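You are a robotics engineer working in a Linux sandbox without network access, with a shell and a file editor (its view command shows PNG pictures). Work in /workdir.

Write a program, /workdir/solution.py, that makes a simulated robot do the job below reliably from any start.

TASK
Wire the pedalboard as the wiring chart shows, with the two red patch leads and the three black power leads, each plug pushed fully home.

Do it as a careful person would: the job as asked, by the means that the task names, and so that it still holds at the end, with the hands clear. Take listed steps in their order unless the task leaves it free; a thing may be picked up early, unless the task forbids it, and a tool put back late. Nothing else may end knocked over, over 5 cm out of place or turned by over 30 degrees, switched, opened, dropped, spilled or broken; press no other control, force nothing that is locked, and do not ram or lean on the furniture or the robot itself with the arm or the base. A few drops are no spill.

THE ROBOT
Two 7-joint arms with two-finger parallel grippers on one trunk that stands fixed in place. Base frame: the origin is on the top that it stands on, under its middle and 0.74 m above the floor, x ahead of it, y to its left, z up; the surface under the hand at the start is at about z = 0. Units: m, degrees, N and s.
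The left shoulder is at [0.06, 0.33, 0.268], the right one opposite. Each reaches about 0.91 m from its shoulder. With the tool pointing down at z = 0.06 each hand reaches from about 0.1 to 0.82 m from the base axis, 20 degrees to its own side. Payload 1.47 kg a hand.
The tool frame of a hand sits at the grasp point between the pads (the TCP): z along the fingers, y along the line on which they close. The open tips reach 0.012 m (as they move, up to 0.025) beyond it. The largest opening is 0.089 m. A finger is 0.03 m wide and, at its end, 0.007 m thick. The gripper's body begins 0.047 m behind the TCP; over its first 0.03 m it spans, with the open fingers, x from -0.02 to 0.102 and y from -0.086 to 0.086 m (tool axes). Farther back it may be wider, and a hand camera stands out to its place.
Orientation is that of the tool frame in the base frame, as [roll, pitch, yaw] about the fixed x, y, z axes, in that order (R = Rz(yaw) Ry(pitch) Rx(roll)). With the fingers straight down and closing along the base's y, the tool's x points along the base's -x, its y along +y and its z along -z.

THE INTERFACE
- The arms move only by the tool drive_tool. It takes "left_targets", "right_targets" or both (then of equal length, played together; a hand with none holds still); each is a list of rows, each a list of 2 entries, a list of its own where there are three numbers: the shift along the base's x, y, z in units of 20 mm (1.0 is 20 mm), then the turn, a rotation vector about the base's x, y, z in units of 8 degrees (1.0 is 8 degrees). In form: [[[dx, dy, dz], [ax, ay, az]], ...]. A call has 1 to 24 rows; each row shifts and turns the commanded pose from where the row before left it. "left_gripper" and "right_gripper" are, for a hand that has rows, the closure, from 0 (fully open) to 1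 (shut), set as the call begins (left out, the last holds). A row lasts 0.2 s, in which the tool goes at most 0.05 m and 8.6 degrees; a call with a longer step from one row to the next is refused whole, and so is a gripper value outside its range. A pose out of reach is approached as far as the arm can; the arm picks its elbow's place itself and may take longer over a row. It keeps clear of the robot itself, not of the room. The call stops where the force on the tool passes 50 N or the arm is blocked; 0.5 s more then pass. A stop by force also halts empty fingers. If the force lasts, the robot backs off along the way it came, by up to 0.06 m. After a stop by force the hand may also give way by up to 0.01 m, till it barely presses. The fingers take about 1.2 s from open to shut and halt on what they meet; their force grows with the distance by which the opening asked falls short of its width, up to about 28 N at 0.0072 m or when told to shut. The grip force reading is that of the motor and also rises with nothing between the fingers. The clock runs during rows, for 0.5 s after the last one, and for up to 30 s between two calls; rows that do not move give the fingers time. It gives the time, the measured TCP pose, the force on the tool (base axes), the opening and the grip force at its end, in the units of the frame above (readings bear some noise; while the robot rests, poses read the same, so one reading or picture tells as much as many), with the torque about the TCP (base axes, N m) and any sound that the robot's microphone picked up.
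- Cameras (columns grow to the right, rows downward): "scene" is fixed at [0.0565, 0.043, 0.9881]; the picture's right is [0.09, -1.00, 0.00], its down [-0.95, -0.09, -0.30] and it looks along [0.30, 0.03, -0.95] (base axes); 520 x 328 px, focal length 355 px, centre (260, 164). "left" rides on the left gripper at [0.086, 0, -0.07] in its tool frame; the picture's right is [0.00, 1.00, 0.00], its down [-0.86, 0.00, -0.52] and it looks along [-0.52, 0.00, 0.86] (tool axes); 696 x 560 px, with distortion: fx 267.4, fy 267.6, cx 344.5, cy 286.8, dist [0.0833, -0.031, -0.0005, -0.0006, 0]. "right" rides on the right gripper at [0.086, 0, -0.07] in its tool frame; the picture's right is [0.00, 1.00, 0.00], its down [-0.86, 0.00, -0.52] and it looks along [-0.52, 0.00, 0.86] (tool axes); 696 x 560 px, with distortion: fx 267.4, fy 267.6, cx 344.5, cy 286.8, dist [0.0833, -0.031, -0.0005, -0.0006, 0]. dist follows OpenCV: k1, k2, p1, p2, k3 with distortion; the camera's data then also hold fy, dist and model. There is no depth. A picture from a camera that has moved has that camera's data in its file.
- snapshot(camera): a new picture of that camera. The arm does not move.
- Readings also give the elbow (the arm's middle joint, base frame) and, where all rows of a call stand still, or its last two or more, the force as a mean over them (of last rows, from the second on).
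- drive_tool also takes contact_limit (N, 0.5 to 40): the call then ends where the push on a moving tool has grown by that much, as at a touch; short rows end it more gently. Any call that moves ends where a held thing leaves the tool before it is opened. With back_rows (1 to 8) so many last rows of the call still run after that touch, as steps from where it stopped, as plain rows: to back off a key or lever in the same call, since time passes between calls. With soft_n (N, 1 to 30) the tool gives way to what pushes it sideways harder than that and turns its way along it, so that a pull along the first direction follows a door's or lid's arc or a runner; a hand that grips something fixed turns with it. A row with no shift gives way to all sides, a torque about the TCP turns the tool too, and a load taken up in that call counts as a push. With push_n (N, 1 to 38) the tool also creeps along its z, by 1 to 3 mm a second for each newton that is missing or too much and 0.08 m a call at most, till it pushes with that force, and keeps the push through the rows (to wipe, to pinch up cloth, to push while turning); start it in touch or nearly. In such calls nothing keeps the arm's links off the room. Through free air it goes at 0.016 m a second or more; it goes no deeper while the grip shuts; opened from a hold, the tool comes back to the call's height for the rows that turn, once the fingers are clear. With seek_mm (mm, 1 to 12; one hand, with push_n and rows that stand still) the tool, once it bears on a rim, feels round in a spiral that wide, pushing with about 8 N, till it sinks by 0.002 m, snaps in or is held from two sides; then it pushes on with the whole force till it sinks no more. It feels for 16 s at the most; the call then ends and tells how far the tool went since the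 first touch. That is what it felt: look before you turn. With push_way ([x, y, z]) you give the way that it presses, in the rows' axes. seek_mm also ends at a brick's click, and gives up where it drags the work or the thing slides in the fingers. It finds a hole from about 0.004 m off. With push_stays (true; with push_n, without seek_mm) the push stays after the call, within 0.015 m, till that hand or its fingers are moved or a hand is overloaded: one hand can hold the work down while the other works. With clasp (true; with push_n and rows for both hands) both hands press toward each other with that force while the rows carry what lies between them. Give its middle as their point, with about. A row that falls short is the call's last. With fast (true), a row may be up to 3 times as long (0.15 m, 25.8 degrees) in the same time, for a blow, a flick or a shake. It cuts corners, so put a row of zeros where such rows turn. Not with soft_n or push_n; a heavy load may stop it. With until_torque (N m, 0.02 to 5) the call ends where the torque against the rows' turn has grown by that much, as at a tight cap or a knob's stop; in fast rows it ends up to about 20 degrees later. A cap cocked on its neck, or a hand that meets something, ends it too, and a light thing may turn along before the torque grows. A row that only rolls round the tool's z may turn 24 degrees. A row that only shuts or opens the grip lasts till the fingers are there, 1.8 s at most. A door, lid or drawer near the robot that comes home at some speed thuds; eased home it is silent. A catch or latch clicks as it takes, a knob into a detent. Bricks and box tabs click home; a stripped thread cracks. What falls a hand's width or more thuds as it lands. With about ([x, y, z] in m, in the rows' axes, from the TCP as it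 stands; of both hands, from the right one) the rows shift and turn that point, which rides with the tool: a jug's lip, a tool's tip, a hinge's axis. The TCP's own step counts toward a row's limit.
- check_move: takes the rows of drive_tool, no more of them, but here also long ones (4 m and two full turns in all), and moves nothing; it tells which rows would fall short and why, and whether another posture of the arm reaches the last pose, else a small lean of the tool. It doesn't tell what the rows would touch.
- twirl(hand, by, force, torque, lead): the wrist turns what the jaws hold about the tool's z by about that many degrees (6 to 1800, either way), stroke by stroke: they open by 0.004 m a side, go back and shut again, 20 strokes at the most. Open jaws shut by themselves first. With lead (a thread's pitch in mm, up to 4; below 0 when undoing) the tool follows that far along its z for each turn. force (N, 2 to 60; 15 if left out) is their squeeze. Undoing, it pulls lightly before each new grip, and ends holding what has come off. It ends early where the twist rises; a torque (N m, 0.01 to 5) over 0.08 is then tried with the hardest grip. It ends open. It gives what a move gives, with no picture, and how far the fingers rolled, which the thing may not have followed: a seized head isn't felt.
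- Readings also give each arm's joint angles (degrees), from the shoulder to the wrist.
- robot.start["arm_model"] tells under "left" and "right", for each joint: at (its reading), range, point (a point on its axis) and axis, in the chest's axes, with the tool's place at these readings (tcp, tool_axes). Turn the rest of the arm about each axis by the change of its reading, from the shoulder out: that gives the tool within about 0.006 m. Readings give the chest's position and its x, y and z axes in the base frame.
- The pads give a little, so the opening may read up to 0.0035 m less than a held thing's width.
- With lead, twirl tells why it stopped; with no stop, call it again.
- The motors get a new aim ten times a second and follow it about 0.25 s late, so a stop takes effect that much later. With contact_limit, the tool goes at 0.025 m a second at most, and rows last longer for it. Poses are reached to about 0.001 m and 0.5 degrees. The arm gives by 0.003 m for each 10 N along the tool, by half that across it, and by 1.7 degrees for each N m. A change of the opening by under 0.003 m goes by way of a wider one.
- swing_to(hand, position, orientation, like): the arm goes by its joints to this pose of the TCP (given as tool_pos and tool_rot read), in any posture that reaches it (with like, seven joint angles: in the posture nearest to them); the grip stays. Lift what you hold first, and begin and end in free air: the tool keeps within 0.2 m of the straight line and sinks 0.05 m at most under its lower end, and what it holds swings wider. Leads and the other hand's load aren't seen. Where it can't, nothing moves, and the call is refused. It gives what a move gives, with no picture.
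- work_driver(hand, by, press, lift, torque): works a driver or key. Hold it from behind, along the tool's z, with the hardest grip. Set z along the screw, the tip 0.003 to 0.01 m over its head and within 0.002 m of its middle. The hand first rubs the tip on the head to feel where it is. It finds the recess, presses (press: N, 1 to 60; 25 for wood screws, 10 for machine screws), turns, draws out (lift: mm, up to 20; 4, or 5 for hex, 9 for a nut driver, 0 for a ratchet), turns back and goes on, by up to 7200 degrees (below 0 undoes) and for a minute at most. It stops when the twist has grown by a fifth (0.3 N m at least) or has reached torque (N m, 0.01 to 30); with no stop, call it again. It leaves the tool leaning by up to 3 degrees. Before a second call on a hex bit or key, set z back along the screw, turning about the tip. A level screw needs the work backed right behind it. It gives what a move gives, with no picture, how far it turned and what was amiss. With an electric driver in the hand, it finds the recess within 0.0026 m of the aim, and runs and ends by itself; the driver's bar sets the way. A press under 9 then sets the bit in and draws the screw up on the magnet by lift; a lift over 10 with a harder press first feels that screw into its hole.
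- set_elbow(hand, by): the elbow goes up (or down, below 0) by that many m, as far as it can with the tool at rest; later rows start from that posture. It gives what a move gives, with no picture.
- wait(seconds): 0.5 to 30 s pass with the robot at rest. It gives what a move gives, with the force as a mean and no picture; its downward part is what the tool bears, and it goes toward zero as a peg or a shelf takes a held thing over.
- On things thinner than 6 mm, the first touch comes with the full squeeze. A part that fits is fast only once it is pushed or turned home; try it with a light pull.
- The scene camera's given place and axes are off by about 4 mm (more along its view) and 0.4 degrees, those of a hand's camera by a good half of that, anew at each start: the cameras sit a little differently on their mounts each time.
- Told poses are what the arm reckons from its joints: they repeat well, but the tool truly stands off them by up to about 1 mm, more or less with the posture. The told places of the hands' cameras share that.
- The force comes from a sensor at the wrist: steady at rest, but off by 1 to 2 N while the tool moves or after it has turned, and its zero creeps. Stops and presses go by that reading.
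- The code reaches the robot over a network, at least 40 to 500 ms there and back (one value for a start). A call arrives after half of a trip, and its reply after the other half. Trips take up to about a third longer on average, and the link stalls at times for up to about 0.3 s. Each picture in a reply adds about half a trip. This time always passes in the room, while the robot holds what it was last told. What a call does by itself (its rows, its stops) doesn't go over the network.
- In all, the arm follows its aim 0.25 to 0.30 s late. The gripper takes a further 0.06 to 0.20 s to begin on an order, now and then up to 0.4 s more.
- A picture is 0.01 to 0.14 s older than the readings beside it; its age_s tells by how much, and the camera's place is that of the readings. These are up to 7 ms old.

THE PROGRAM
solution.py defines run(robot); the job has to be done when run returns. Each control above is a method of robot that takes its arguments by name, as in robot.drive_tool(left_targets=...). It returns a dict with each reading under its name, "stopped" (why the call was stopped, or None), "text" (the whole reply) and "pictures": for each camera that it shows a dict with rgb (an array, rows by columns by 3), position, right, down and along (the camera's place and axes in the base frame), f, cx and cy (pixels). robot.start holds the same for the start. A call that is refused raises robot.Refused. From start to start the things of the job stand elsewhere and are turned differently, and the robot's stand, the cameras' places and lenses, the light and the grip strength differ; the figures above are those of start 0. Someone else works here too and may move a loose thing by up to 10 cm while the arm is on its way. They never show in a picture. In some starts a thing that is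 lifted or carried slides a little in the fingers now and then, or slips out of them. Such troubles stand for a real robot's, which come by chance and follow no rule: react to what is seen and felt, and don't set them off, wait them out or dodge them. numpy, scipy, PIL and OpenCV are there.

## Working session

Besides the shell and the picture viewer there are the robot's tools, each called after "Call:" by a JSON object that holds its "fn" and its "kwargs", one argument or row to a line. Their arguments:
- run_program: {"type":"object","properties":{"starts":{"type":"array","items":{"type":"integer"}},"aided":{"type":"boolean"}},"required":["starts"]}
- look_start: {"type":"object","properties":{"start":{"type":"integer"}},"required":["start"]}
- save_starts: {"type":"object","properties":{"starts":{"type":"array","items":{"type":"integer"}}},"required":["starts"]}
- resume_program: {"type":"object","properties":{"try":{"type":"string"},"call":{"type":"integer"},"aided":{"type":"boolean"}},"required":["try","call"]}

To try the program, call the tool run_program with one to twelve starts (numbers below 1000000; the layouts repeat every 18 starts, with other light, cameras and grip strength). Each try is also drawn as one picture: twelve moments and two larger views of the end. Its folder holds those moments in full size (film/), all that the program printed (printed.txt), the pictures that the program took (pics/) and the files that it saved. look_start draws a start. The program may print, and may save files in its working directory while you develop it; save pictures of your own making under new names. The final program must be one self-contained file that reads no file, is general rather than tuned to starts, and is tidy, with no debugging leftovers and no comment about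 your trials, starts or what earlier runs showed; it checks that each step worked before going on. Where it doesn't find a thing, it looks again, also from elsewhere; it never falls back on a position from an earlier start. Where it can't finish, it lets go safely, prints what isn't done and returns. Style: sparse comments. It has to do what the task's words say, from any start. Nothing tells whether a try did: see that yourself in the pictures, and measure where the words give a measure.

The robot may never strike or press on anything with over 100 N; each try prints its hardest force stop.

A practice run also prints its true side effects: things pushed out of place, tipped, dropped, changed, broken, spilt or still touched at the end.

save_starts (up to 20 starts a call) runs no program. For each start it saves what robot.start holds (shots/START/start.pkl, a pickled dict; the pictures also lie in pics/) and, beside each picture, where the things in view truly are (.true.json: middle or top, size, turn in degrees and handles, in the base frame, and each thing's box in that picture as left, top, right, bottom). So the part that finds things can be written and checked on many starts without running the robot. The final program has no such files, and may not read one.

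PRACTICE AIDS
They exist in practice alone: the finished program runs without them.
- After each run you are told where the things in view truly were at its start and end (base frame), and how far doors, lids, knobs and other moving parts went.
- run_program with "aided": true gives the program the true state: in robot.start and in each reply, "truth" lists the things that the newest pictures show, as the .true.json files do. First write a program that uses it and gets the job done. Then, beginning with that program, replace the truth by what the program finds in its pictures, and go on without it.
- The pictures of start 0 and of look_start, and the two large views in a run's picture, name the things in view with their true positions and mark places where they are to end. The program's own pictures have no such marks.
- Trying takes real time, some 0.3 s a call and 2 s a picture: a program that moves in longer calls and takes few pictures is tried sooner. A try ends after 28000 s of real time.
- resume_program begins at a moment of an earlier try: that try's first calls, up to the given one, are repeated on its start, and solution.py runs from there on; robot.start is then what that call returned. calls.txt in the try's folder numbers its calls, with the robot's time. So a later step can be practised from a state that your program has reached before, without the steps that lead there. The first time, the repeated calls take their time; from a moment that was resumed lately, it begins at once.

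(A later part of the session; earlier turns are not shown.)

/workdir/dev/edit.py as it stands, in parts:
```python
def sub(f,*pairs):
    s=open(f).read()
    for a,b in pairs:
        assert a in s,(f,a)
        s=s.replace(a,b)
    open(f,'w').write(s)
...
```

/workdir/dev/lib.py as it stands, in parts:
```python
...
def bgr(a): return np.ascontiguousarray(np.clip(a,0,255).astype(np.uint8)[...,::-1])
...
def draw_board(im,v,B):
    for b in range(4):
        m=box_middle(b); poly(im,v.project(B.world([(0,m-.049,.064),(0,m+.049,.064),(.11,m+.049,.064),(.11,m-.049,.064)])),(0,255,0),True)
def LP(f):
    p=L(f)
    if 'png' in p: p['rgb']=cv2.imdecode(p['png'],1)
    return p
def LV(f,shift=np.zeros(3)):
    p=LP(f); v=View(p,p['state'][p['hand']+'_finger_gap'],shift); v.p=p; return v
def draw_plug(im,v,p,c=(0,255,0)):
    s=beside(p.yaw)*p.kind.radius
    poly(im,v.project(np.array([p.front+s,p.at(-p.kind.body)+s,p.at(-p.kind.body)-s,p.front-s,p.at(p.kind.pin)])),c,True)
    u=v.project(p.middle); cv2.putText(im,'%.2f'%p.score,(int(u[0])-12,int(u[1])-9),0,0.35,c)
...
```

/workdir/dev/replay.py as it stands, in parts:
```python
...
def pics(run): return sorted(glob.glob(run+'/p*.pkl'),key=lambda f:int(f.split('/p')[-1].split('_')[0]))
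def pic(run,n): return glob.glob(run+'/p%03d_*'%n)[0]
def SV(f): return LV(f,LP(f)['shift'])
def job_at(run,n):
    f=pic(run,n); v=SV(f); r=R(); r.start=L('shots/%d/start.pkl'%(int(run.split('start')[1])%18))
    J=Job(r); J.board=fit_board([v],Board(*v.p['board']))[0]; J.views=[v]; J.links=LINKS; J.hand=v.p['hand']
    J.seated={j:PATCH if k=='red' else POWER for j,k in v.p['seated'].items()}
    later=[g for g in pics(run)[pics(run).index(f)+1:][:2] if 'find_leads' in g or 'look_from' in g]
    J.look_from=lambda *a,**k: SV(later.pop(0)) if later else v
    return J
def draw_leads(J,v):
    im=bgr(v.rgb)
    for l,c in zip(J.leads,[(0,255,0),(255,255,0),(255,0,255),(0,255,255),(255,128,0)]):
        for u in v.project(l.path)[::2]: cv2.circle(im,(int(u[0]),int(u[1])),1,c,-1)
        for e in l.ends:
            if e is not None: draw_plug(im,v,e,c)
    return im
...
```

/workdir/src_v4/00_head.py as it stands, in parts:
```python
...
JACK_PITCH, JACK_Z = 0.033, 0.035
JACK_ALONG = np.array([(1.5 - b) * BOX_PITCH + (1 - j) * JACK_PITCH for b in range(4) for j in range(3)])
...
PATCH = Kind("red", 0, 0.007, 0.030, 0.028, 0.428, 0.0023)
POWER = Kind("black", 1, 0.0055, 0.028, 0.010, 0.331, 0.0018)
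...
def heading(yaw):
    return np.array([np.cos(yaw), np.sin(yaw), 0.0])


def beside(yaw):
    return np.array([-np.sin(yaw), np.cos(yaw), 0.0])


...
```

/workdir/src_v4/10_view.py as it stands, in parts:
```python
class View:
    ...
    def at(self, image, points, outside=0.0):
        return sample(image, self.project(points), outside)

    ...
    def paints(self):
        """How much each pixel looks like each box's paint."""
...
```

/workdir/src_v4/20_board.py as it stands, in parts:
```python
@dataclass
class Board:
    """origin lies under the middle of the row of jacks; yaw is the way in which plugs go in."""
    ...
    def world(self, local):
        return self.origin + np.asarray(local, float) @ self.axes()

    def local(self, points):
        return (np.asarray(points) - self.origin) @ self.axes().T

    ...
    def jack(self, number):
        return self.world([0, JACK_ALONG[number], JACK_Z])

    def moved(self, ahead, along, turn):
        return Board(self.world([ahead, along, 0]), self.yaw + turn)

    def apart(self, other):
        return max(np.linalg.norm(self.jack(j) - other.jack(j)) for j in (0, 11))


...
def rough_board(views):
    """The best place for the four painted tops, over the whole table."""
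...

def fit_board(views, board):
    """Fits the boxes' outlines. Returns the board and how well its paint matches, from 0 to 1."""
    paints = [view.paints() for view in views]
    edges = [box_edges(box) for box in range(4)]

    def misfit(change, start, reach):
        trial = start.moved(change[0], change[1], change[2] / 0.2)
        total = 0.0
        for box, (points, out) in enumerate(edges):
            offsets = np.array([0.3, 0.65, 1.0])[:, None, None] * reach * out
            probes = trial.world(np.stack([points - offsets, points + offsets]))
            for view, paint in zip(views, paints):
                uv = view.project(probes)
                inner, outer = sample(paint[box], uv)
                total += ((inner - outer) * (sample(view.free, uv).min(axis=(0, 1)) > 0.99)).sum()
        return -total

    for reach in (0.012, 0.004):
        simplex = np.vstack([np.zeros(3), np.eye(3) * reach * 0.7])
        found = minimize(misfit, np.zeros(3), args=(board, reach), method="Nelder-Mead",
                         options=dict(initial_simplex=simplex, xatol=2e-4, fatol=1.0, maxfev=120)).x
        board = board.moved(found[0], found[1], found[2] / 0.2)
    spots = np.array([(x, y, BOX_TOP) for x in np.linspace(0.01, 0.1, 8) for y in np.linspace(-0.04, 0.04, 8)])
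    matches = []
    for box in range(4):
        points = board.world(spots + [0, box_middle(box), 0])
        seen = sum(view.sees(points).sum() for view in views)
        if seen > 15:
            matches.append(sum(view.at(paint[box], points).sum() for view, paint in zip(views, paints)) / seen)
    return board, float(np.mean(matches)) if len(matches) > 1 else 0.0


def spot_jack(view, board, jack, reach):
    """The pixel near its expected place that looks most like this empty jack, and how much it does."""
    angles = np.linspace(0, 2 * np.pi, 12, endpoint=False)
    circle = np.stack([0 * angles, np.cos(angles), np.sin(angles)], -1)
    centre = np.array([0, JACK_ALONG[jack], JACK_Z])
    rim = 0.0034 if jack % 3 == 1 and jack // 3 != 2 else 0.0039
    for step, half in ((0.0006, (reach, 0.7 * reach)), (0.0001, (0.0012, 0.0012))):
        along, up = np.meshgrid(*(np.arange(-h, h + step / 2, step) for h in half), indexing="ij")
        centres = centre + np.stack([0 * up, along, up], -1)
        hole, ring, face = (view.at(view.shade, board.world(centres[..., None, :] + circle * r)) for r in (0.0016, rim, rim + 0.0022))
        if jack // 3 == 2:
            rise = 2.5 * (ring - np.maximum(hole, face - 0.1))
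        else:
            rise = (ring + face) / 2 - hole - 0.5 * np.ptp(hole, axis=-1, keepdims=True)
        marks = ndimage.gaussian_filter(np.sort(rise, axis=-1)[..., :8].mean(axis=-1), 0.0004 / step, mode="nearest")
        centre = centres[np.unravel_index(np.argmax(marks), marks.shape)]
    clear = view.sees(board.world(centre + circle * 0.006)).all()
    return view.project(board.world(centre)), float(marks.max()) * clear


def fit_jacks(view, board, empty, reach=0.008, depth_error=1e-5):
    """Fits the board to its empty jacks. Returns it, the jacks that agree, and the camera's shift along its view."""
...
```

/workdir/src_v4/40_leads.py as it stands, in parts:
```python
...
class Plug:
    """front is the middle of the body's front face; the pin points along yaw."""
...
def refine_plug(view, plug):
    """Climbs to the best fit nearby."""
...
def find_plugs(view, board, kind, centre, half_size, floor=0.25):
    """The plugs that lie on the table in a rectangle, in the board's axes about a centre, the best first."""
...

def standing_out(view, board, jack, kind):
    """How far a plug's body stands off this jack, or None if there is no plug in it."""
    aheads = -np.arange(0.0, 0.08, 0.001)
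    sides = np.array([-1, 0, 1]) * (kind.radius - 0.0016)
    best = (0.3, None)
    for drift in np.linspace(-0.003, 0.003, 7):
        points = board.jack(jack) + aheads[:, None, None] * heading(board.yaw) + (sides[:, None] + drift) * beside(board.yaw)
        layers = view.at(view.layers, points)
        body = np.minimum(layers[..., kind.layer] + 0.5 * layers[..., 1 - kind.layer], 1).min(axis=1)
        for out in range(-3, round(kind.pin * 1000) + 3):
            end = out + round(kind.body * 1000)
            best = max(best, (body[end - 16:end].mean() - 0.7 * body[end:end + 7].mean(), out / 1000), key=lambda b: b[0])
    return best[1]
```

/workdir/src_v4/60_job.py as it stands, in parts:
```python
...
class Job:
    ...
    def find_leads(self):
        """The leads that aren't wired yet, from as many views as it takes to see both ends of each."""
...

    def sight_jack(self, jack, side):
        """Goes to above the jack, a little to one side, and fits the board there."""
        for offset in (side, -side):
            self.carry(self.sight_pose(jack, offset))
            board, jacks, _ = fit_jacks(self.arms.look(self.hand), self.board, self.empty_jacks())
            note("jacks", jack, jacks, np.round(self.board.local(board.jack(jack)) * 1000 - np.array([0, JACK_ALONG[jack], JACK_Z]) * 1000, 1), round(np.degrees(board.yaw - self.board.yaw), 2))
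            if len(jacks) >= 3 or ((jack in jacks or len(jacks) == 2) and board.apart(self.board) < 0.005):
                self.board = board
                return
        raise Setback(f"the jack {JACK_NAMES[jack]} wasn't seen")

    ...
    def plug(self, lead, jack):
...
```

```bash
cd /workdir && cat > /tmp/a.py <<'E'
exec(open('/workdir/dev/replay.py').read())
run='runs/020_start60'
ims=[]
for f in pics(run):
    n=int(f.split('/p')[-1].split('_')[0])
    if 325<n<350 and ('overview' in f or 'find_board' in f):
        v=SV(f); B=Board(*v.p['board'])
        if 'overview' in f:
            b,m=fit_board([v],B)
        else:
            b,m=fit_board([v],rough_board([v]))
        print(f,np.round(B.origin,4),round(np.degrees(B.yaw),2),'->',np.round(b.origin,4),round(np.degrees(b.yaw),2),round(m,3),round(b.apart(B),4))
        im=bgr(v.rgb); draw_board(im,v,b); ims.append(im)
cv2.imwrite('v/a.png',np.vstack([np.hstack(ims[:2]),np.hstack(ims[2:4])]))
E
python /tmp/a.py
```

```text
runs/020_start60/p331_overview.pkl [ 0.4411 -0.0149  0.    ] 0.35 -> [ 0.4482 -0.0171  0.    ] 2.56 0.757 0.0152
runs/020_start60/p333_find_board.pkl [ 0.4411 -0.0149  0.    ] 0.35 -> [ 0.4488 -0.0132  0.    ] -1.97 0.802 0.0161
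runs/020_start60/p335_overview.pkl [ 0.4488 -0.0132  0.    ] -1.97 -> [ 0.4422 -0.0152  0.    ] 0.41 0.765 0.0153
runs/020_start60/p337_find_board.pkl [ 0.4488 -0.0132  0.    ] -1.97 -> [ 0.4547 -0.0155  0.    ] 0.18 0.725 0.0138
runs/020_start60/p339_overview.pkl [ 0.4547 -0.0155  0.    ] 0.18 -> [ 0.4422 -0.0151  0.    ] 0.3 0.781 0.013
runs/020_start60/p341_find_board.pkl [ 0.4547 -0.0155  0.    ] 0.18 -> [ 0.4547 -0.0151  0.    ] 0.0 0.726 0.0008
runs/020_start60/p343_overview.pkl [ 0.4547 -0.0151  0.    ] 0.0 -> [ 0.442  -0.0158  0.    ] 0.39 0.771 0.0141
runs/020_start60/p345_find_board.pkl [ 0.4547 -0.0151  0.    ] 0.0 -> [ 0.4414 -0.0156  0.    ] 0.43 0.75 0.0148
runs/020_start60/p347_overview.pkl [ 0.4414 -0.0156  0.    ] 0.43 -> [ 0.4409 -0.0149  0.    ] 0.33 0.758 0.0011
```

View /workdir/v/a.png

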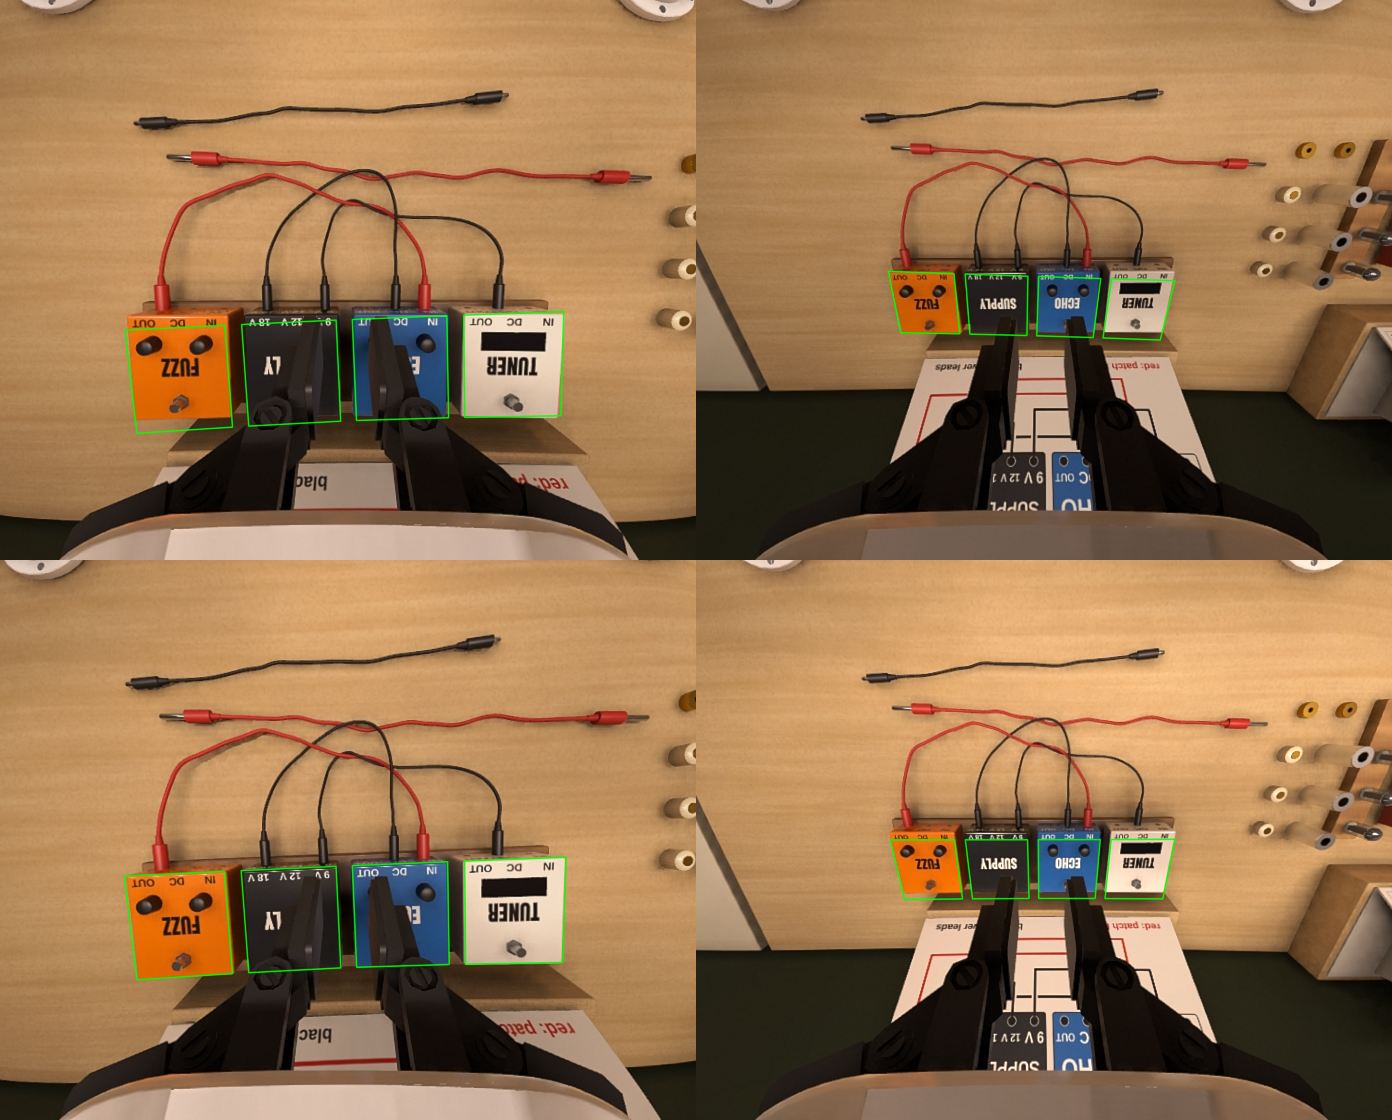

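```bash
cd /workdir && cat > /tmp/a.py <<'E'
exec(open('/workdir/dev/replay.py').read())
run='runs/020_start60'
rows=[]
for n in (331,337):
    v=SV(pic(run,n)); P=v.paints()
    im=np.zeros(v.rgb.shape,np.float32)
    for p,c in zip(P,[(255,255,255),(255,100,0),(0,160,0),(0,140,255)]): im+=p[...,None]*np.array(c)
    rows.append(np.hstack([bgr(v.rgb)[240:470,100:600],np.clip(im,0,255).astype(np.uint8)[240:470,100:600]]))
cv2.imwrite('v/a.png',cv2.resize(np.vstack(rows),None,fx=1.5,fy=1.5))
E
python /tmp/a.py
```

```text
(no output)
```

View /workdir/v/a.png

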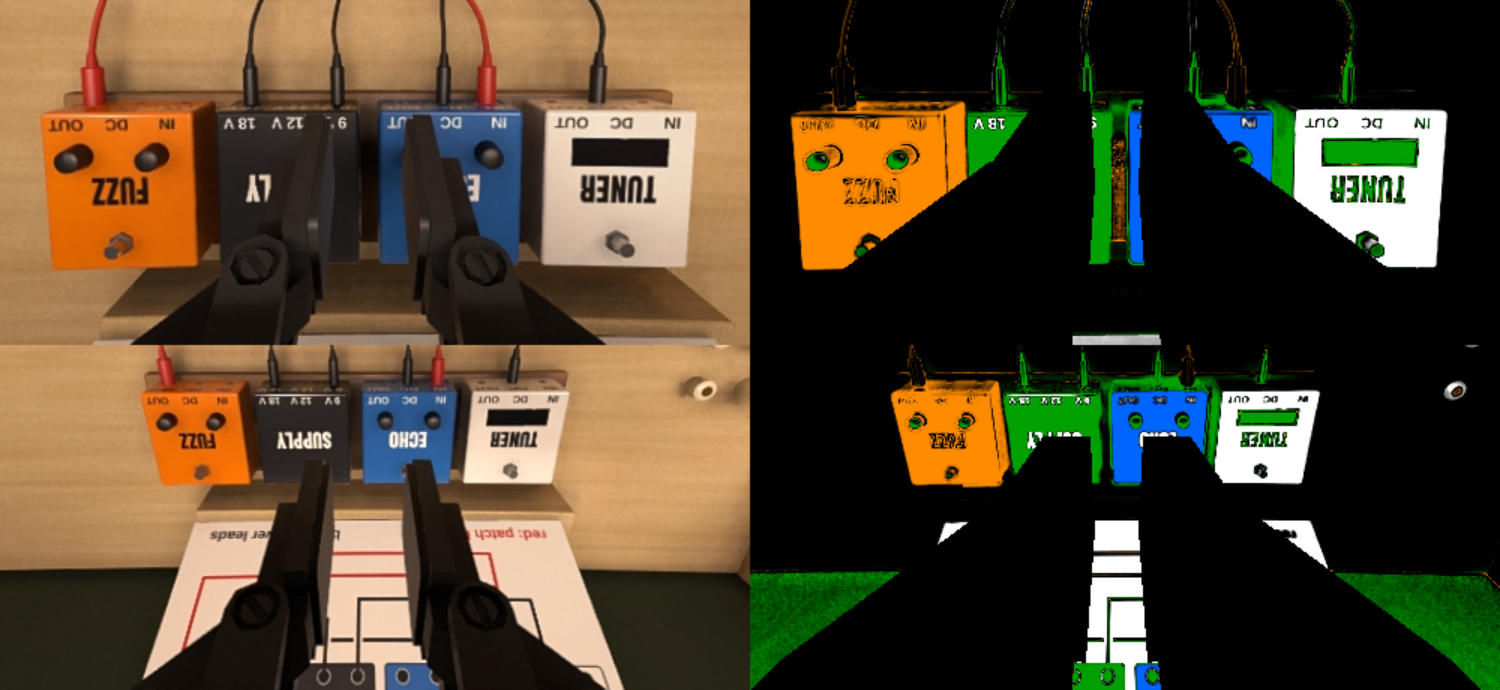

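```bash
cd /workdir && cat > /tmp/a.py <<'E'
exec(open('/workdir/dev/replay.py').read())
rows=[]
for run,n in (('runs/020_start55',547),('runs/020_start55',774),('runs/020_start60',489)):
    v=SV(pic(run,n)); B=Board(*v.p['board'])
    xs=np.arange(0.02,-0.06,-0.00025); ys=np.arange(0.09,-0.225,-0.00025)
    pts=B.world(np.stack([*np.meshgrid(xs,ys,indexing='ij'),np.full((len(xs),len(ys)),JACK_Z)],-1))
    im=bgr(v.at(v.rgb,pts)*1.4)
    rows.append(im)
cv2.imwrite('v/a.png',np.vstack(rows))
E
python /tmp/a.py
```

```text
(no output)
```

View /workdir/v/a.png

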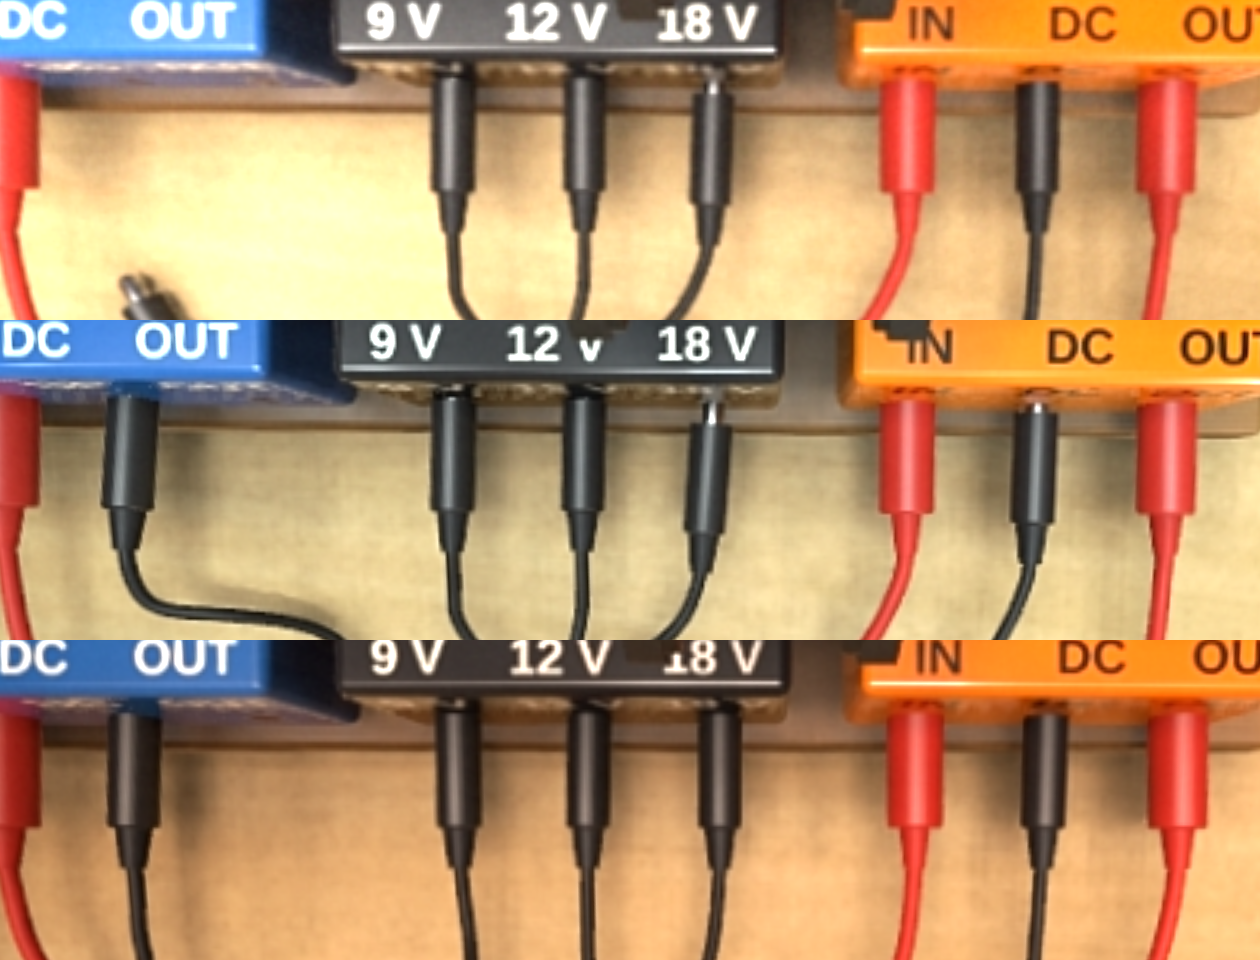

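```bash
cd /workdir && cat > /tmp/e.py <<'E'
exec(open('/workdir/dev/edit.py').read())
sub('src/20_board.py',('''    for reach in (0.012, 0.004):
        simplex = np.vstack([np.zeros(3), np.eye(3) * reach * 0.7])
        found = minimize(misfit, np.zeros(3), args=(board, reach), method="Nelder-Mead",
                         options=dict(initial_simplex=simplex, xatol=2e-4, fatol=1.0, maxfev=120)).x
        board = board.moved(found[0], found[1], found[2] / 0.2)
''','''    steps = np.linspace(-0.016, 0.016, 9)
    change = np.zeros(3)
    for _ in range(2):
        change = min(([change[0], along, change[2]] for along in steps), key=misfit)
        change = min(([ahead, change[1], turn] for ahead in steps for turn in steps[2:-2]), key=misfit)
    simplex = change + np.vstack([np.zeros(3), np.eye(3) * 0.002])
    change = minimize(misfit, change, method="Nelder-Mead", options=dict(initial_simplex=simplex, xatol=2e-4, fatol=1.0, maxfev=120)).x
    board = board.moved(change[0], change[1], change[2] / 0.2)
'''),('''    def misfit(change, start, reach):
        trial = start.moved(change[0], change[1], change[2] / 0.2)''','''    def misfit(change):
        trial = board.moved(change[0], change[1], change[2] / 0.2)'''),
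('offsets = np.array([0.3, 0.65, 1.0])[:, None, None] * reach * out','offsets = np.array([0.0012, 0.0026, 0.004])[:, None, None] * out'))
s=open('src/40_leads.py').read(); i=s.index('def standing_out'); 
s=s[:i]+'''def shoulder(view, board, jack, kind):
    """Where the body of the plug in this jack ends: how far before the face, and how far to the left. None if there is no plug."""
    way, step = heading(board.yaw), 0.0005
    across = np.cross(way, board.jack(jack) - view.place)
    across /= np.linalg.norm(across)
    lengths, drifts = np.arange(0.008, 0.072, step), np.arange(-0.005, 0.0051, step)
    sides = drifts[:, None] + np.array([-1, 0, 1]) * (kind.radius - 0.0011)
    layers = view.at(view.layers, board.jack(jack) - lengths[:, None, None, None] * way + sides[..., None] * across)
    filled = np.minimum(layers[..., kind.layer] + 0.5 * layers[..., 1 - kind.layer], 1)
    body, flanks = filled.min(axis=-1), filled[..., ::2].mean(axis=-1)
    ends = np.arange(28, round((kind.pin + 0.024) / step))
    marks = np.array([body[end - 24:end].mean(axis=0) * 0.6 + flanks[end - 5:end].mean(axis=0) * 0.4 - flanks[end:end + 6].mean(axis=0) for end in ends])
    end, drift = np.unravel_index(np.argmax(marks), marks.shape)
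    return (lengths[ends[end]], drifts[drift] / (across @ beside(board.yaw))) if marks.max() > 0.25 else None


def standing_out(view, board, seated):
    """How far each plug that is seen stands out of its jack, and how far to the left. Plugs that are home end on one line."""
    found = {jack: shoulder(view, board, jack, kind) for jack, kind in seated.items()}
    found = {jack: place for jack, place in found.items() if place is not None}
    lengths, alongs = np.array([length for length, _ in found.values()]), JACK_ALONG[list(found)]
    lines = [HOME_LENGTH + offset + slope * alongs for offset in np.arange(-0.003, 0.0031, 0.00025) for slope in np.linspace(-0.02, 0.02, 17)]
    line = min(lines, key=lambda line: np.clip(np.maximum(lengths - line, 2 * (line - lengths)), 0, 0.0015 + (line > lengths)).sum()
               + 0.1 * abs(line - HOME_LENGTH).sum())
    return {jack: (out, drift) for (jack, (_, drift)), out in zip(found.items(), lengths - line)}
'''
s=s.replace('@dataclass\nclass Plug:','HOME_LENGTH = 0.028\n\n\n@dataclass\nclass Plug:')
open('src/40_leads.py','w').write(s)
E
python /tmp/e.py; cat > /tmp/a.py <<'E'
exec(open('/workdir/dev/replay.py').read())
for f in sorted(glob.glob('runs/*/p*loose_plugs*')):
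    p=LP(f); v=LV(f,p.get('shift') if p.get('shift') is not None else np.zeros(3)); B0=Board(*p['board']); B,m=fit_board([v],B0)
    seated={j:PATCH if k=='red' else POWER for j,k in p['seated'].items()}
    raw={j:shoulder(v,B,j,k) for j,k in seated.items()}
    o=standing_out(v,B,seated)
    print(f[5:22],'%+.2f'%B.local(v.place)[1],'m%.2f d%.1f'%(m,B.apart(B0)*1e3),'L%.1f'%(1e3*np.median([r[0] for r in raw.values() if r])),' '.join('%d:%s'%(j,'--' if j not in o else '%.1f/%.0f'%(o[j][0]*1e3,o[j][1]*1e3)) for j in sorted(seated)))
E
python /tmp/a.py
```

```text
009_start21/p339_ +0.11 m0.67 d1.6 L29.5 1:1.3/1 2:0.0/1 3:-0.3/1 4:-0.1/1 6:0.8/1 7:0.1/-0 8:-0.2/-0 9:-- 10:-- 11:--
009_start21/p341_ -0.11 m0.81 d2.2 L29.0 1:-- 2:0.4/-0 3:0.0/1 4:0.1/-1 6:0.8/1 7:0.4/1 8:-0.0/-0 9:0.1/-1 10:0.7/-1 11:-0.2/-1
009_start30/p438_ +0.11 m0.68 d1.0 L29.0 1:0.5/-0 2:-0.2/1 3:0.4/1 4:-0.3/1 6:1.1/2 7:0.8/1 8:0.1/1 9:-- 10:-- 11:--
009_start30/p440_ -0.11 m0.75 d2.7 L29.0 1:-- 2:-- 3:0.0/1 4:-0.3/-1 6:1.1/1 7:0.8/-1 8:0.5/-0 9:-0.3/-1 10:0.4/-1 11:0.0/-1
009_start30/p462_ +0.11 m0.68 d1.6 L29.0 1:0.5/-0 2:-0.2/1 3:0.4/-0 4:-0.3/-0 6:1.1/2 7:0.3/1 8:0.1/1 9:-- 10:-- 11:--
009_start30/p465_ -0.11 m0.75 d2.2 L29.0 1:-- 2:-- 3:0.0/1 4:-0.3/-1 6:1.1/1 7:0.3/-0 8:0.5/-0 9:-0.3/-1 10:0.4/-0 11:0.0/-1
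009_start30/p494_ +0.11 m0.76 d2.2 L29.5 1:0.4/-0 2:0.2/1 3:0.5/-0 4:-0.2/-0 6:-0.1/-0 7:0.7/1 8:0.0/1 9:-- 10:-- 11:--
009_start30/p496_ -0.11 m0.80 d1.8 L29.0 1:-- 2:-- 3:0.3/-0 4:-0.1/-1 6:0.1/-1 7:0.6/-1 8:0.7/-0 9:-0.2/-1 10:0.4/-1 11:0.0/-1
012_start47/p472_ +0.10 m0.69 d1.0 L28.5 1:0.0/-0 2:0.3/-0 3:0.4/1 4:0.7/1 6:0.1/2 7:0.3/2 8:-0.4/3 9:0.2/3 10:-- 11:--
012_start47/p474_ -0.10 m0.82 d1.4 L28.5 1:-- 2:0.3/1 3:0.2/1 4:0.6/-0 6:-0.1/2 7:0.4/2 8:0.3/2 9:0.2/2 10:0.1/3 11:-0.0/3
012_start51/p355_ +0.10 m0.74 d0.5 L28.3 2:-0.2/-0 4:0.1/-0 7:-- 8:0.3/2 9:0.2/2 10:--
012_start51/p357_ -0.10 m0.84 d1.9 L27.5 2:0.1/1 4:0.9/-1 7:-- 8:0.0/3 9:-0.1/3 10:--
012_start51/p723_ +0.10 m0.70 d1.3 L28.0 1:1.0/-1 2:-0.5/-0 3:0.0/-0 4:0.0/1 6:0.5/1 7:0.0/2 8:0.0/2 9:0.5/2 10:-- 11:--
012_start51/p725_ -0.10 m0.82 d3.0 L26.0 1:-- 2:-0.1/-0 3:-0.2/1 4:0.2/-1 6:1.0/2 7:-0.2/2 8:0.2/2 9:0.1/2 10:-0.0/2 11:0.3/3
020_start55/p412_ +0.10 m0.85 d3.9 L31.5 1:0.2/-2 2:-0.2/-0 4:-- 6:0.2/3 7:0.3/4 8:3.3/6 9:0.2/5 10:--
020_start55/p414_ -0.10 m0.85 d11.2 L28.0 1:-- 2:0.1/1 4:-- 6:0.2/4 7:0.1/5 8:-- 9:-0.1/5 10:--
020_start55/p545_ +0.10 m0.78 d1.2 L27.5 1:0.2/-0 2:0.1/2 3:-0.0/2 4:-- 6:0.7/6 7:0.1/6 8:3.0/7 9:0.4/7 10:-- 11:--
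020_start55/p547_ -0.10 m0.83 d3.0 L28.0 1:-- 2:0.1/2 3:-0.0/2 4:-- 6:0.2/4 7:0.1/4 8:3.0/5 9:-0.1/5 10:-- 11:--
020_start55/p744_ +0.09 m0.74 d6.4 L27.5 1:-- 2:0.2/-5 3:-0.2/-5 4:0.4/-5 6:0.1/-2 7:0.1/-1 8:5.2/3 9:-0.2/-1 10:-- 11:--
020_start55/p746_ -0.10 m0.83 d3.6 L28.0 1:-- 2:0.1/1 3:-0.0/2 4:0.4/3 6:0.2/4 7:0.1/5 8:-- 9:0.4/5 10:-- 11:--
020_start55/p758_ +0.10 m0.74 d0.0 L27.5 1:-0.1/-1 2:0.3/1 3:-0.3/2 4:0.1/2 6:-0.1/5 7:0.4/6 8:-- 9:-0.3/6 10:-- 11:--
020_start55/p760_ -0.10 m0.83 d3.5 L28.0 1:-- 2:0.1/1 3:-0.0/1 4:0.4/3 6:0.7/4 7:0.1/5 8:-- 9:0.4/5 10:-- 11:--
020_start55/p772_ +0.10 m0.72 d1.3 L28.0 1:-0.3/-2 2:0.1/-0 3:-0.0/1 4:0.4/1 6:0.2/5 7:0.1/6 8:-- 9:-0.1/5 10:-- 11:--
020_start55/p774_ -0.10 m0.83 d3.1 L28.0 1:-- 2:0.3/1 3:-0.3/2 4:0.1/3 6:-0.1/4 7:-0.1/5 8:-- 9:0.2/5 10:-- 11:-0.0/6
020_start60/p487_ +0.10 m0.73 d1.9 L28.3 1:0.1/-2 2:-0.1/-2 3:0.2/-2 4:0.0/-1 6:0.1/-0 7:-0.0/-0 8:0.3/1 9:0.1/-0 10:-- 11:--
020_start60/p489_ -0.10 m0.78 d1.6 L28.0 1:-- 2:0.2/-1 3:-0.2/-0 4:-0.1/-0 6:0.1/1 7:0.1/2 8:0.2/2 9:-0.2/2 10:-0.1/3 11:0.0/2
020_start65/p400_ +0.10 m0.71 d1.2 L27.5 1:-0.1/-0 2:0.3/1 3:0.2/1 4:0.1/1 6:-0.1/2 7:0.4/2 8:0.3/3 9:0.2/2 10:-- 11:--
020_start65/p402_ -0.10 m0.83 d2.0 L27.0 1:-- 2:-0.0/1 3:-0.2/1 4:-0.4/-1 6:0.2/1 7:-0.1/1 8:0.2/1 9:0.0/1 10:-0.2/2 11:0.0/2
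020_start69/p398_ +0.10 m0.69 d1.0 L28.3 1:0.2/-1 2:0.1/-0 3:-0.0/-0 4:-0.1/1 6:0.2/2 7:0.1/2 8:0.0/3 9:-0.1/2 10:-- 11:--
020_start69/p400_ -0.10 m0.82 d1.2 L27.5 1:-- 2:0.2/1 3:0.3/1 4:0.4/-0 6:0.1/1 7:0.1/2 8:0.7/2 9:0.3/2 10:-0.1/2 11:0.0/3
```

```bash
cd /workdir && sed -i 's/np.arange(-0.005, 0.0051, step)/np.arange(-0.009, 0.0091, step)/' src/40_leads.py && sed -i 's/B,m=fit_board(\[v\],B0)/B,m=B0,0/' /tmp/a.py && python /tmp/a.py; cat > /tmp/b.py <<'E'
exec(open('/workdir/dev/replay.py').read())
import io
src=open('/workdir/src_v4/20_board.py').read(); i=src.index('def fit_board'); j=src.index('def spot_jack')
exec(src[i:j].replace('def fit_board','def fit_old'))
# overview fits against the next jack fit
res=[]
for run in sorted(glob.glob('runs/0[12]*_start*')):
    fs=pics(run)
    for k,f in enumerate(fs):
        if 'overview' not in f: continue
        nxt=[g for g in fs[k+1:] if 'sight_jack' in g or 'overview' in g][:1]
        if not nxt or 'sight_jack' not in nxt[0]: continue
        v=SV(f); B=Board(*v.p['board']); s=SV(nxt[0])
        T,js,_=fit_jacks(s,Board(*s.p['board']),[j for j in range(12) if j not in s.p['seated']])
        if len(js)<4: continue
        t=time.time(); a,m=fit_board([v],B); dt=time.time()-t; o,mo=fit_old([v],B)
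        j=js[len(js)//2]
        r=[np.linalg.norm(x.jack(j)-T.jack(j))*1e3 for x in (a,o)]
        c,mc=fit_board([s],T)
        res.append(r+[m,dt,np.linalg.norm(c.jack(j)-T.jack(j))*1e3,mc])
        if max(r)>4: print(f,np.round(r,1))
res=np.array(res); print(len(res)); print(np.round(np.percentile(res,[0,10,50,90,100],axis=0),2))
E
python /tmp/b.py
```

```text
009_start21/p339_ +0.11 m0.00 d0.0 L28.5 1:1.1/0 2:-0.1/0 3:-0.3/-1 4:0.0/0 6:0.6/0 7:0.5/-1 8:-0.2/-1 9:-- 10:-- 11:--
009_start21/p341_ -0.11 m0.00 d0.0 L29.5 1:-- 2:0.2/1 3:-0.0/1 4:0.3/1 6:0.9/1 7:0.7/2 8:0.0/1 9:0.3/1 10:0.6/1 11:-0.0/0
009_start30/p438_ +0.11 m0.00 d0.0 L29.0 1:0.8/-1 2:0.0/0 3:0.2/-1 4:-0.6/-1 6:0.8/2 7:0.1/1 8:-0.2/0 9:-- 10:-- 11:--
009_start30/p440_ -0.11 m0.00 d0.0 L29.3 1:-- 2:-- 3:0.2/2 4:0.0/1 6:1.6/2 7:1.0/1 8:0.8/2 9:0.1/1 10:0.4/1 11:-0.3/0
009_start30/p462_ +0.11 m0.00 d0.0 L29.0 1:0.7/-1 2:0.1/0 3:0.5/-1 4:-0.1/-1 6:1.2/2 7:0.6/0 8:0.0/0 9:-- 10:-- 11:--
009_start30/p465_ -0.11 m0.00 d0.0 L28.5 1:-- 2:-- 3:0.2/1 4:0.1/1 6:1.4/2 7:0.9/1 8:0.8/1 9:0.2/1 10:0.1/1 11:-0.0/0
009_start30/p494_ +0.11 m0.00 d0.0 L29.0 1:0.5/-1 2:0.0/-1 3:0.5/-1 4:0.0/-1 6:-0.5/-1 7:0.5/0 8:0.5/0 9:-- 10:-- 11:--
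009_start30/p496_ -0.11 m0.00 d0.0 L27.8 1:-- 2:-- 3:0.5/1 4:0.0/0 6:0.0/1 7:1.0/1 8:1.0/1 9:0.0/0 10:0.5/1 11:0.0/0
012_start47/p472_ +0.10 m0.00 d0.0 L28.0 1:-0.1/-1 2:0.3/-1 3:0.2/-1 4:0.1/0 6:-0.1/1 7:0.4/2 8:0.3/2 9:0.2/2 10:-- 11:--
012_start47/p474_ -0.10 m0.00 d0.0 L28.5 1:-- 2:0.1/-1 3:-0.0/-1 4:0.4/-1 6:0.2/0 7:0.1/1 8:0.0/1 9:0.4/1 10:0.3/1 11:0.2/2
012_start51/p355_ +0.10 m0.00 d0.0 L28.0 2:-0.4/0 4:0.4/0 7:-- 8:0.0/2 9:-0.1/2 10:--
012_start51/p357_ -0.10 m0.00 d0.0 L28.0 2:-0.1/-1 4:0.5/-2 7:-- 8:-0.2/1 9:0.1/1 10:--
012_start51/p723_ +0.10 m0.00 d0.0 L27.0 1:1.5/-1 2:0.0/-1 3:0.0/-1 4:0.0/0 6:0.5/1 7:0.0/1 8:0.0/1 9:0.5/1 10:-- 11:--
012_start51/p725_ -0.10 m0.00 d0.0 L27.5 1:-- 2:-0.5/-1 3:-0.5/-1 4:0.0/-2 6:0.5/1 7:0.0/1 8:0.0/1 9:0.0/1 10:0.0/1 11:0.0/2
020_start55/p412_ +0.10 m0.00 d0.0 L33.8 1:9.3/-4 2:8.5/-2 4:-- 6:3.8/2 7:2.6/2 8:4.8/4 9:-0.0/4 10:--
020_start55/p414_ -0.10 m0.00 d0.0 L32.0 1:-- 2:7.5/-4 4:-- 6:4.0/-2 7:3.0/-1 8:5.5/1 9:1.0/1 10:0.0/1
020_start55/p545_ +0.10 m0.00 d0.0 L28.0 1:0.1/-1 2:-0.1/1 3:-0.3/1 4:-- 6:0.1/5 7:-0.0/5 8:2.8/7 9:0.1/6 10:-- 11:--
020_start55/p547_ -0.10 m0.00 d0.0 L28.3 1:-- 2:0.1/-2 3:-0.0/-1 4:-- 6:0.2/1 7:0.1/2 8:3.5/3 9:0.4/3 10:0.3/4 11:0.2/4
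020_start55/p744_ +0.10 m0.00 d0.0 L28.5 1:0.1/-2 2:-0.1/0 3:-0.3/1 4:0.5/1 6:0.1/5 7:-0.0/6 8:5.8/9 9:0.1/6 10:-- 11:--
020_start55/p746_ -0.10 m0.00 d0.0 L28.5 1:-- 2:0.2/-3 3:-0.0/-1 4:0.3/0 6:0.4/1 7:0.2/1 8:5.5/4 9:0.3/2 10:2.6/4 11:-0.0/3
020_start55/p758_ +0.10 m0.00 d0.0 L27.5 1:-0.1/-1 2:0.3/1 3:-0.3/2 4:0.1/2 6:-0.1/5 7:0.4/6 8:5.3/9 9:-0.3/6 10:-- 11:--
020_start55/p760_ -0.10 m0.00 d0.0 L27.5 1:-- 2:0.1/-2 3:-0.0/-2 4:0.4/0 6:0.7/1 7:0.1/2 8:5.5/4 9:-0.1/3 10:2.3/4 11:-0.3/4
020_start55/p772_ +0.10 m0.00 d0.0 L28.0 1:-0.4/-1 2:-0.1/1 3:-0.3/1 4:0.5/2 6:0.6/5 7:-0.0/6 8:5.8/10 9:0.1/6 10:-- 11:--
020_start55/p774_ -0.10 m0.00 d0.0 L28.0 1:-- 2:-0.1/-1 3:-0.3/-1 4:0.0/1 6:0.1/1 7:-0.0/2 8:5.3/5 9:0.1/3 10:2.4/5 11:0.2/4
020_start60/p487_ +0.10 m0.00 d0.0 L27.5 1:0.0/-1 2:0.0/-1 3:0.0/-1 4:0.5/0 6:0.0/1 7:0.0/1 8:0.5/1 9:0.0/1 10:-- 11:--
020_start60/p489_ -0.10 m0.00 d0.0 L27.0 1:-- 2:0.0/-2 3:0.0/-1 4:0.0/-1 6:0.0/-1 7:0.5/1 8:0.5/1 9:0.0/1 10:0.0/2 11:0.0/1
020_start65/p400_ +0.10 m0.00 d0.0 L27.5 1:-0.5/-1 2:0.0/-1 3:0.0/-1 4:0.0/-1 6:0.0/1 7:0.0/1 8:0.0/2 9:0.5/2 10:-- 11:--
020_start65/p402_ -0.10 m0.00 d0.0 L27.5 1:-- 2:0.0/0 3:0.0/0 4:0.0/-1 6:0.0/0 7:0.0/0 8:0.0/1 9:0.5/1 10:0.0/1 11:0.5/1
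020_start69/p398_ +0.10 m0.00 d0.0 L27.5 1:0.0/-1 2:0.0/-1 3:0.0/-1 4:0.0/0 6:0.0/2 7:0.0/2 8:0.5/3 9:0.0/2 10:-- 11:--
020_start69/p400_ -0.10 m0.00 d0.0 L27.5 1:-- 2:0.0/-1 3:0.0/0 4:0.0/-1 6:0.0/0 7:0.0/1 8:0.5/1 9:0.0/1 10:-0.5/1 11:0.0/2
47
[[0.11 0.04 0.74 0.06 0.73 0.5 ]
 [0.49 0.54 0.76 0.06 1.51 0.57]
 [1.1  1.06 0.78 0.06 2.58 0.68]
 [1.75 2.   0.82 0.07 5.03 0.78]
 [3.19 3.24 0.83 0.1  7.72 0.84]]
```

```bash
cd /workdir && cat > /tmp/a.py <<'E'
exec(open('/workdir/dev/replay.py').read())
for run,ns in (('runs/020_start60',(331,333,335,337,339,341)),('runs/020_start55',(410,))):
  for n in ns:
    f=pic(run,n); v=SV(f); B=Board(*v.p['board'])
    b,m=fit_board([v],B if 'overview' in f else rough_board([v]))
    print(f,np.round(B.origin,4),round(np.degrees(B.yaw),2),'->',np.round(b.origin,4),round(np.degrees(b.yaw),2),round(m,3))
run='runs/020_start55'
print([f.split('/')[-1] for f in pics(run)[:22]])
J=job_at(run,30); J.find_leads()
a=draw_leads(J,J.views[0])
f=[f for f in pics(run) if 'closely' in f][0]; v=SV(f); b=bgr(v.rgb)
for p in find_plugs(v,J.board,POWER,J.board.world([0.022,-0.288,0]),(0.04,0.04)):
    draw_plug(b,v,p); r=refine_plug(v,Plug(POWER,p.at(-0.028),p.yaw+np.pi)); print(p,r)
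cv2.imwrite('v/a.png',np.vstack([np.hstack([a,b]),np.hstack([cv2.resize(bgr(J.views[0].rgb)[230:400,40:250],(696,560)),cv2.resize(bgr(v.rgb)[60:284,210:488],(696,560))])]))
E
python /tmp/a.py
```

```text
runs/020_start60/p331_overview.pkl [ 0.4411 -0.0149  0.    ] 0.35 -> [ 0.4419 -0.0153  0.    ] 0.45 0.762
runs/020_start60/p333_find_board.pkl [ 0.4411 -0.0149  0.    ] 0.35 -> [ 0.4413 -0.0151  0.    ] 0.34 0.745
runs/020_start60/p335_overview.pkl [ 0.4488 -0.0132  0.    ] -1.97 -> [ 0.4422 -0.0151  0.    ] 0.39 0.76
runs/020_start60/p337_find_board.pkl [ 0.4488 -0.0132  0.    ] -1.97 -> [ 0.4409 -0.0154  0.    ] 0.41 0.745
runs/020_start60/p339_overview.pkl [ 0.4547 -0.0155  0.    ] 0.18 -> [ 0.4421 -0.0151  0.    ] 0.33 0.783
runs/020_start60/p341_find_board.pkl [ 0.4547 -0.0155  0.    ] 0.18 -> [ 0.4414 -0.0153  0.    ] 0.4 0.739
runs/020_start55/p410_overview.pkl [0.4091 0.0272 0.    ] 6.04 -> [0.4101 0.0272 0.    ] 6.35 0.748
['p005_find_board.pkl', 'p007_read_links.pkl', 'p009_set_camera.pkl', 'p011_set_camera.pkl', 'p014_set_camera.pkl', 'p017_set_camera.pkl', 'p020_set_camera.pkl', 'p022_set_camera.pkl', 'p025_set_camera.pkl', 'p028_set_camera.pkl', 'p030_overview.pkl', 'p033_look_closely.pkl', 'p057_overview.pkl', 'p059_look_closely.pkl', 'p068_sight_jack.pkl', 'p087_overview.pkl', 'p089_look_closely.pkl', 'p099_sight_jack.pkl', 'p117_overview.pkl', 'p119_look_closely.pkl', 'p129_sight_jack.pkl', 'p147_overview.pkl']
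lead red 3.0 (None, [-179.0, -166.0], -97, 0.93) (None, [-120.0, 296.0], 83, 0.87)
lead red 2.8 (None, [-131.0, -255.0], -99, 0.92) (None, [-68.0, 202.0], 95, 0.91)
lead black 1.4 (None, [-237.0, -121.0], -90, 0.99) (None, [-234.0, 251.0], 91, 1.0)
lead black 5.3 (None, [-80.0, -240.0], -90, 0.96) (None, [-112.0, 122.0], 71, 0.98)
lead black 17.7 (None, [22.0, -291.0], -78, 0.73) (None, [-54.0, 74.0], 104, 0.98)
Plug(kind=Kind(name='black', layer=1, radius=0.0055, body=0.028, pin=0.01, cable=0.331, cable_radius=0.0018, relief=0.01), front=array([ 0.4843787 , -0.26646761,  0.0055    ]), yaw=np.float64(-1.2654804763960308), score=0.9939863681793213, jack=None) Plug(kind=Kind(name='black', layer=1, radius=0.0055, body=0.028, pin=0.01, cable=0.331, cable_radius=0.0018, relief=0.01), front=array([ 0.47471219, -0.23887988,  0.0055    ]), yaw=np.float64(1.9461121771937622), score=0.5600404739379883, jack=None)
```

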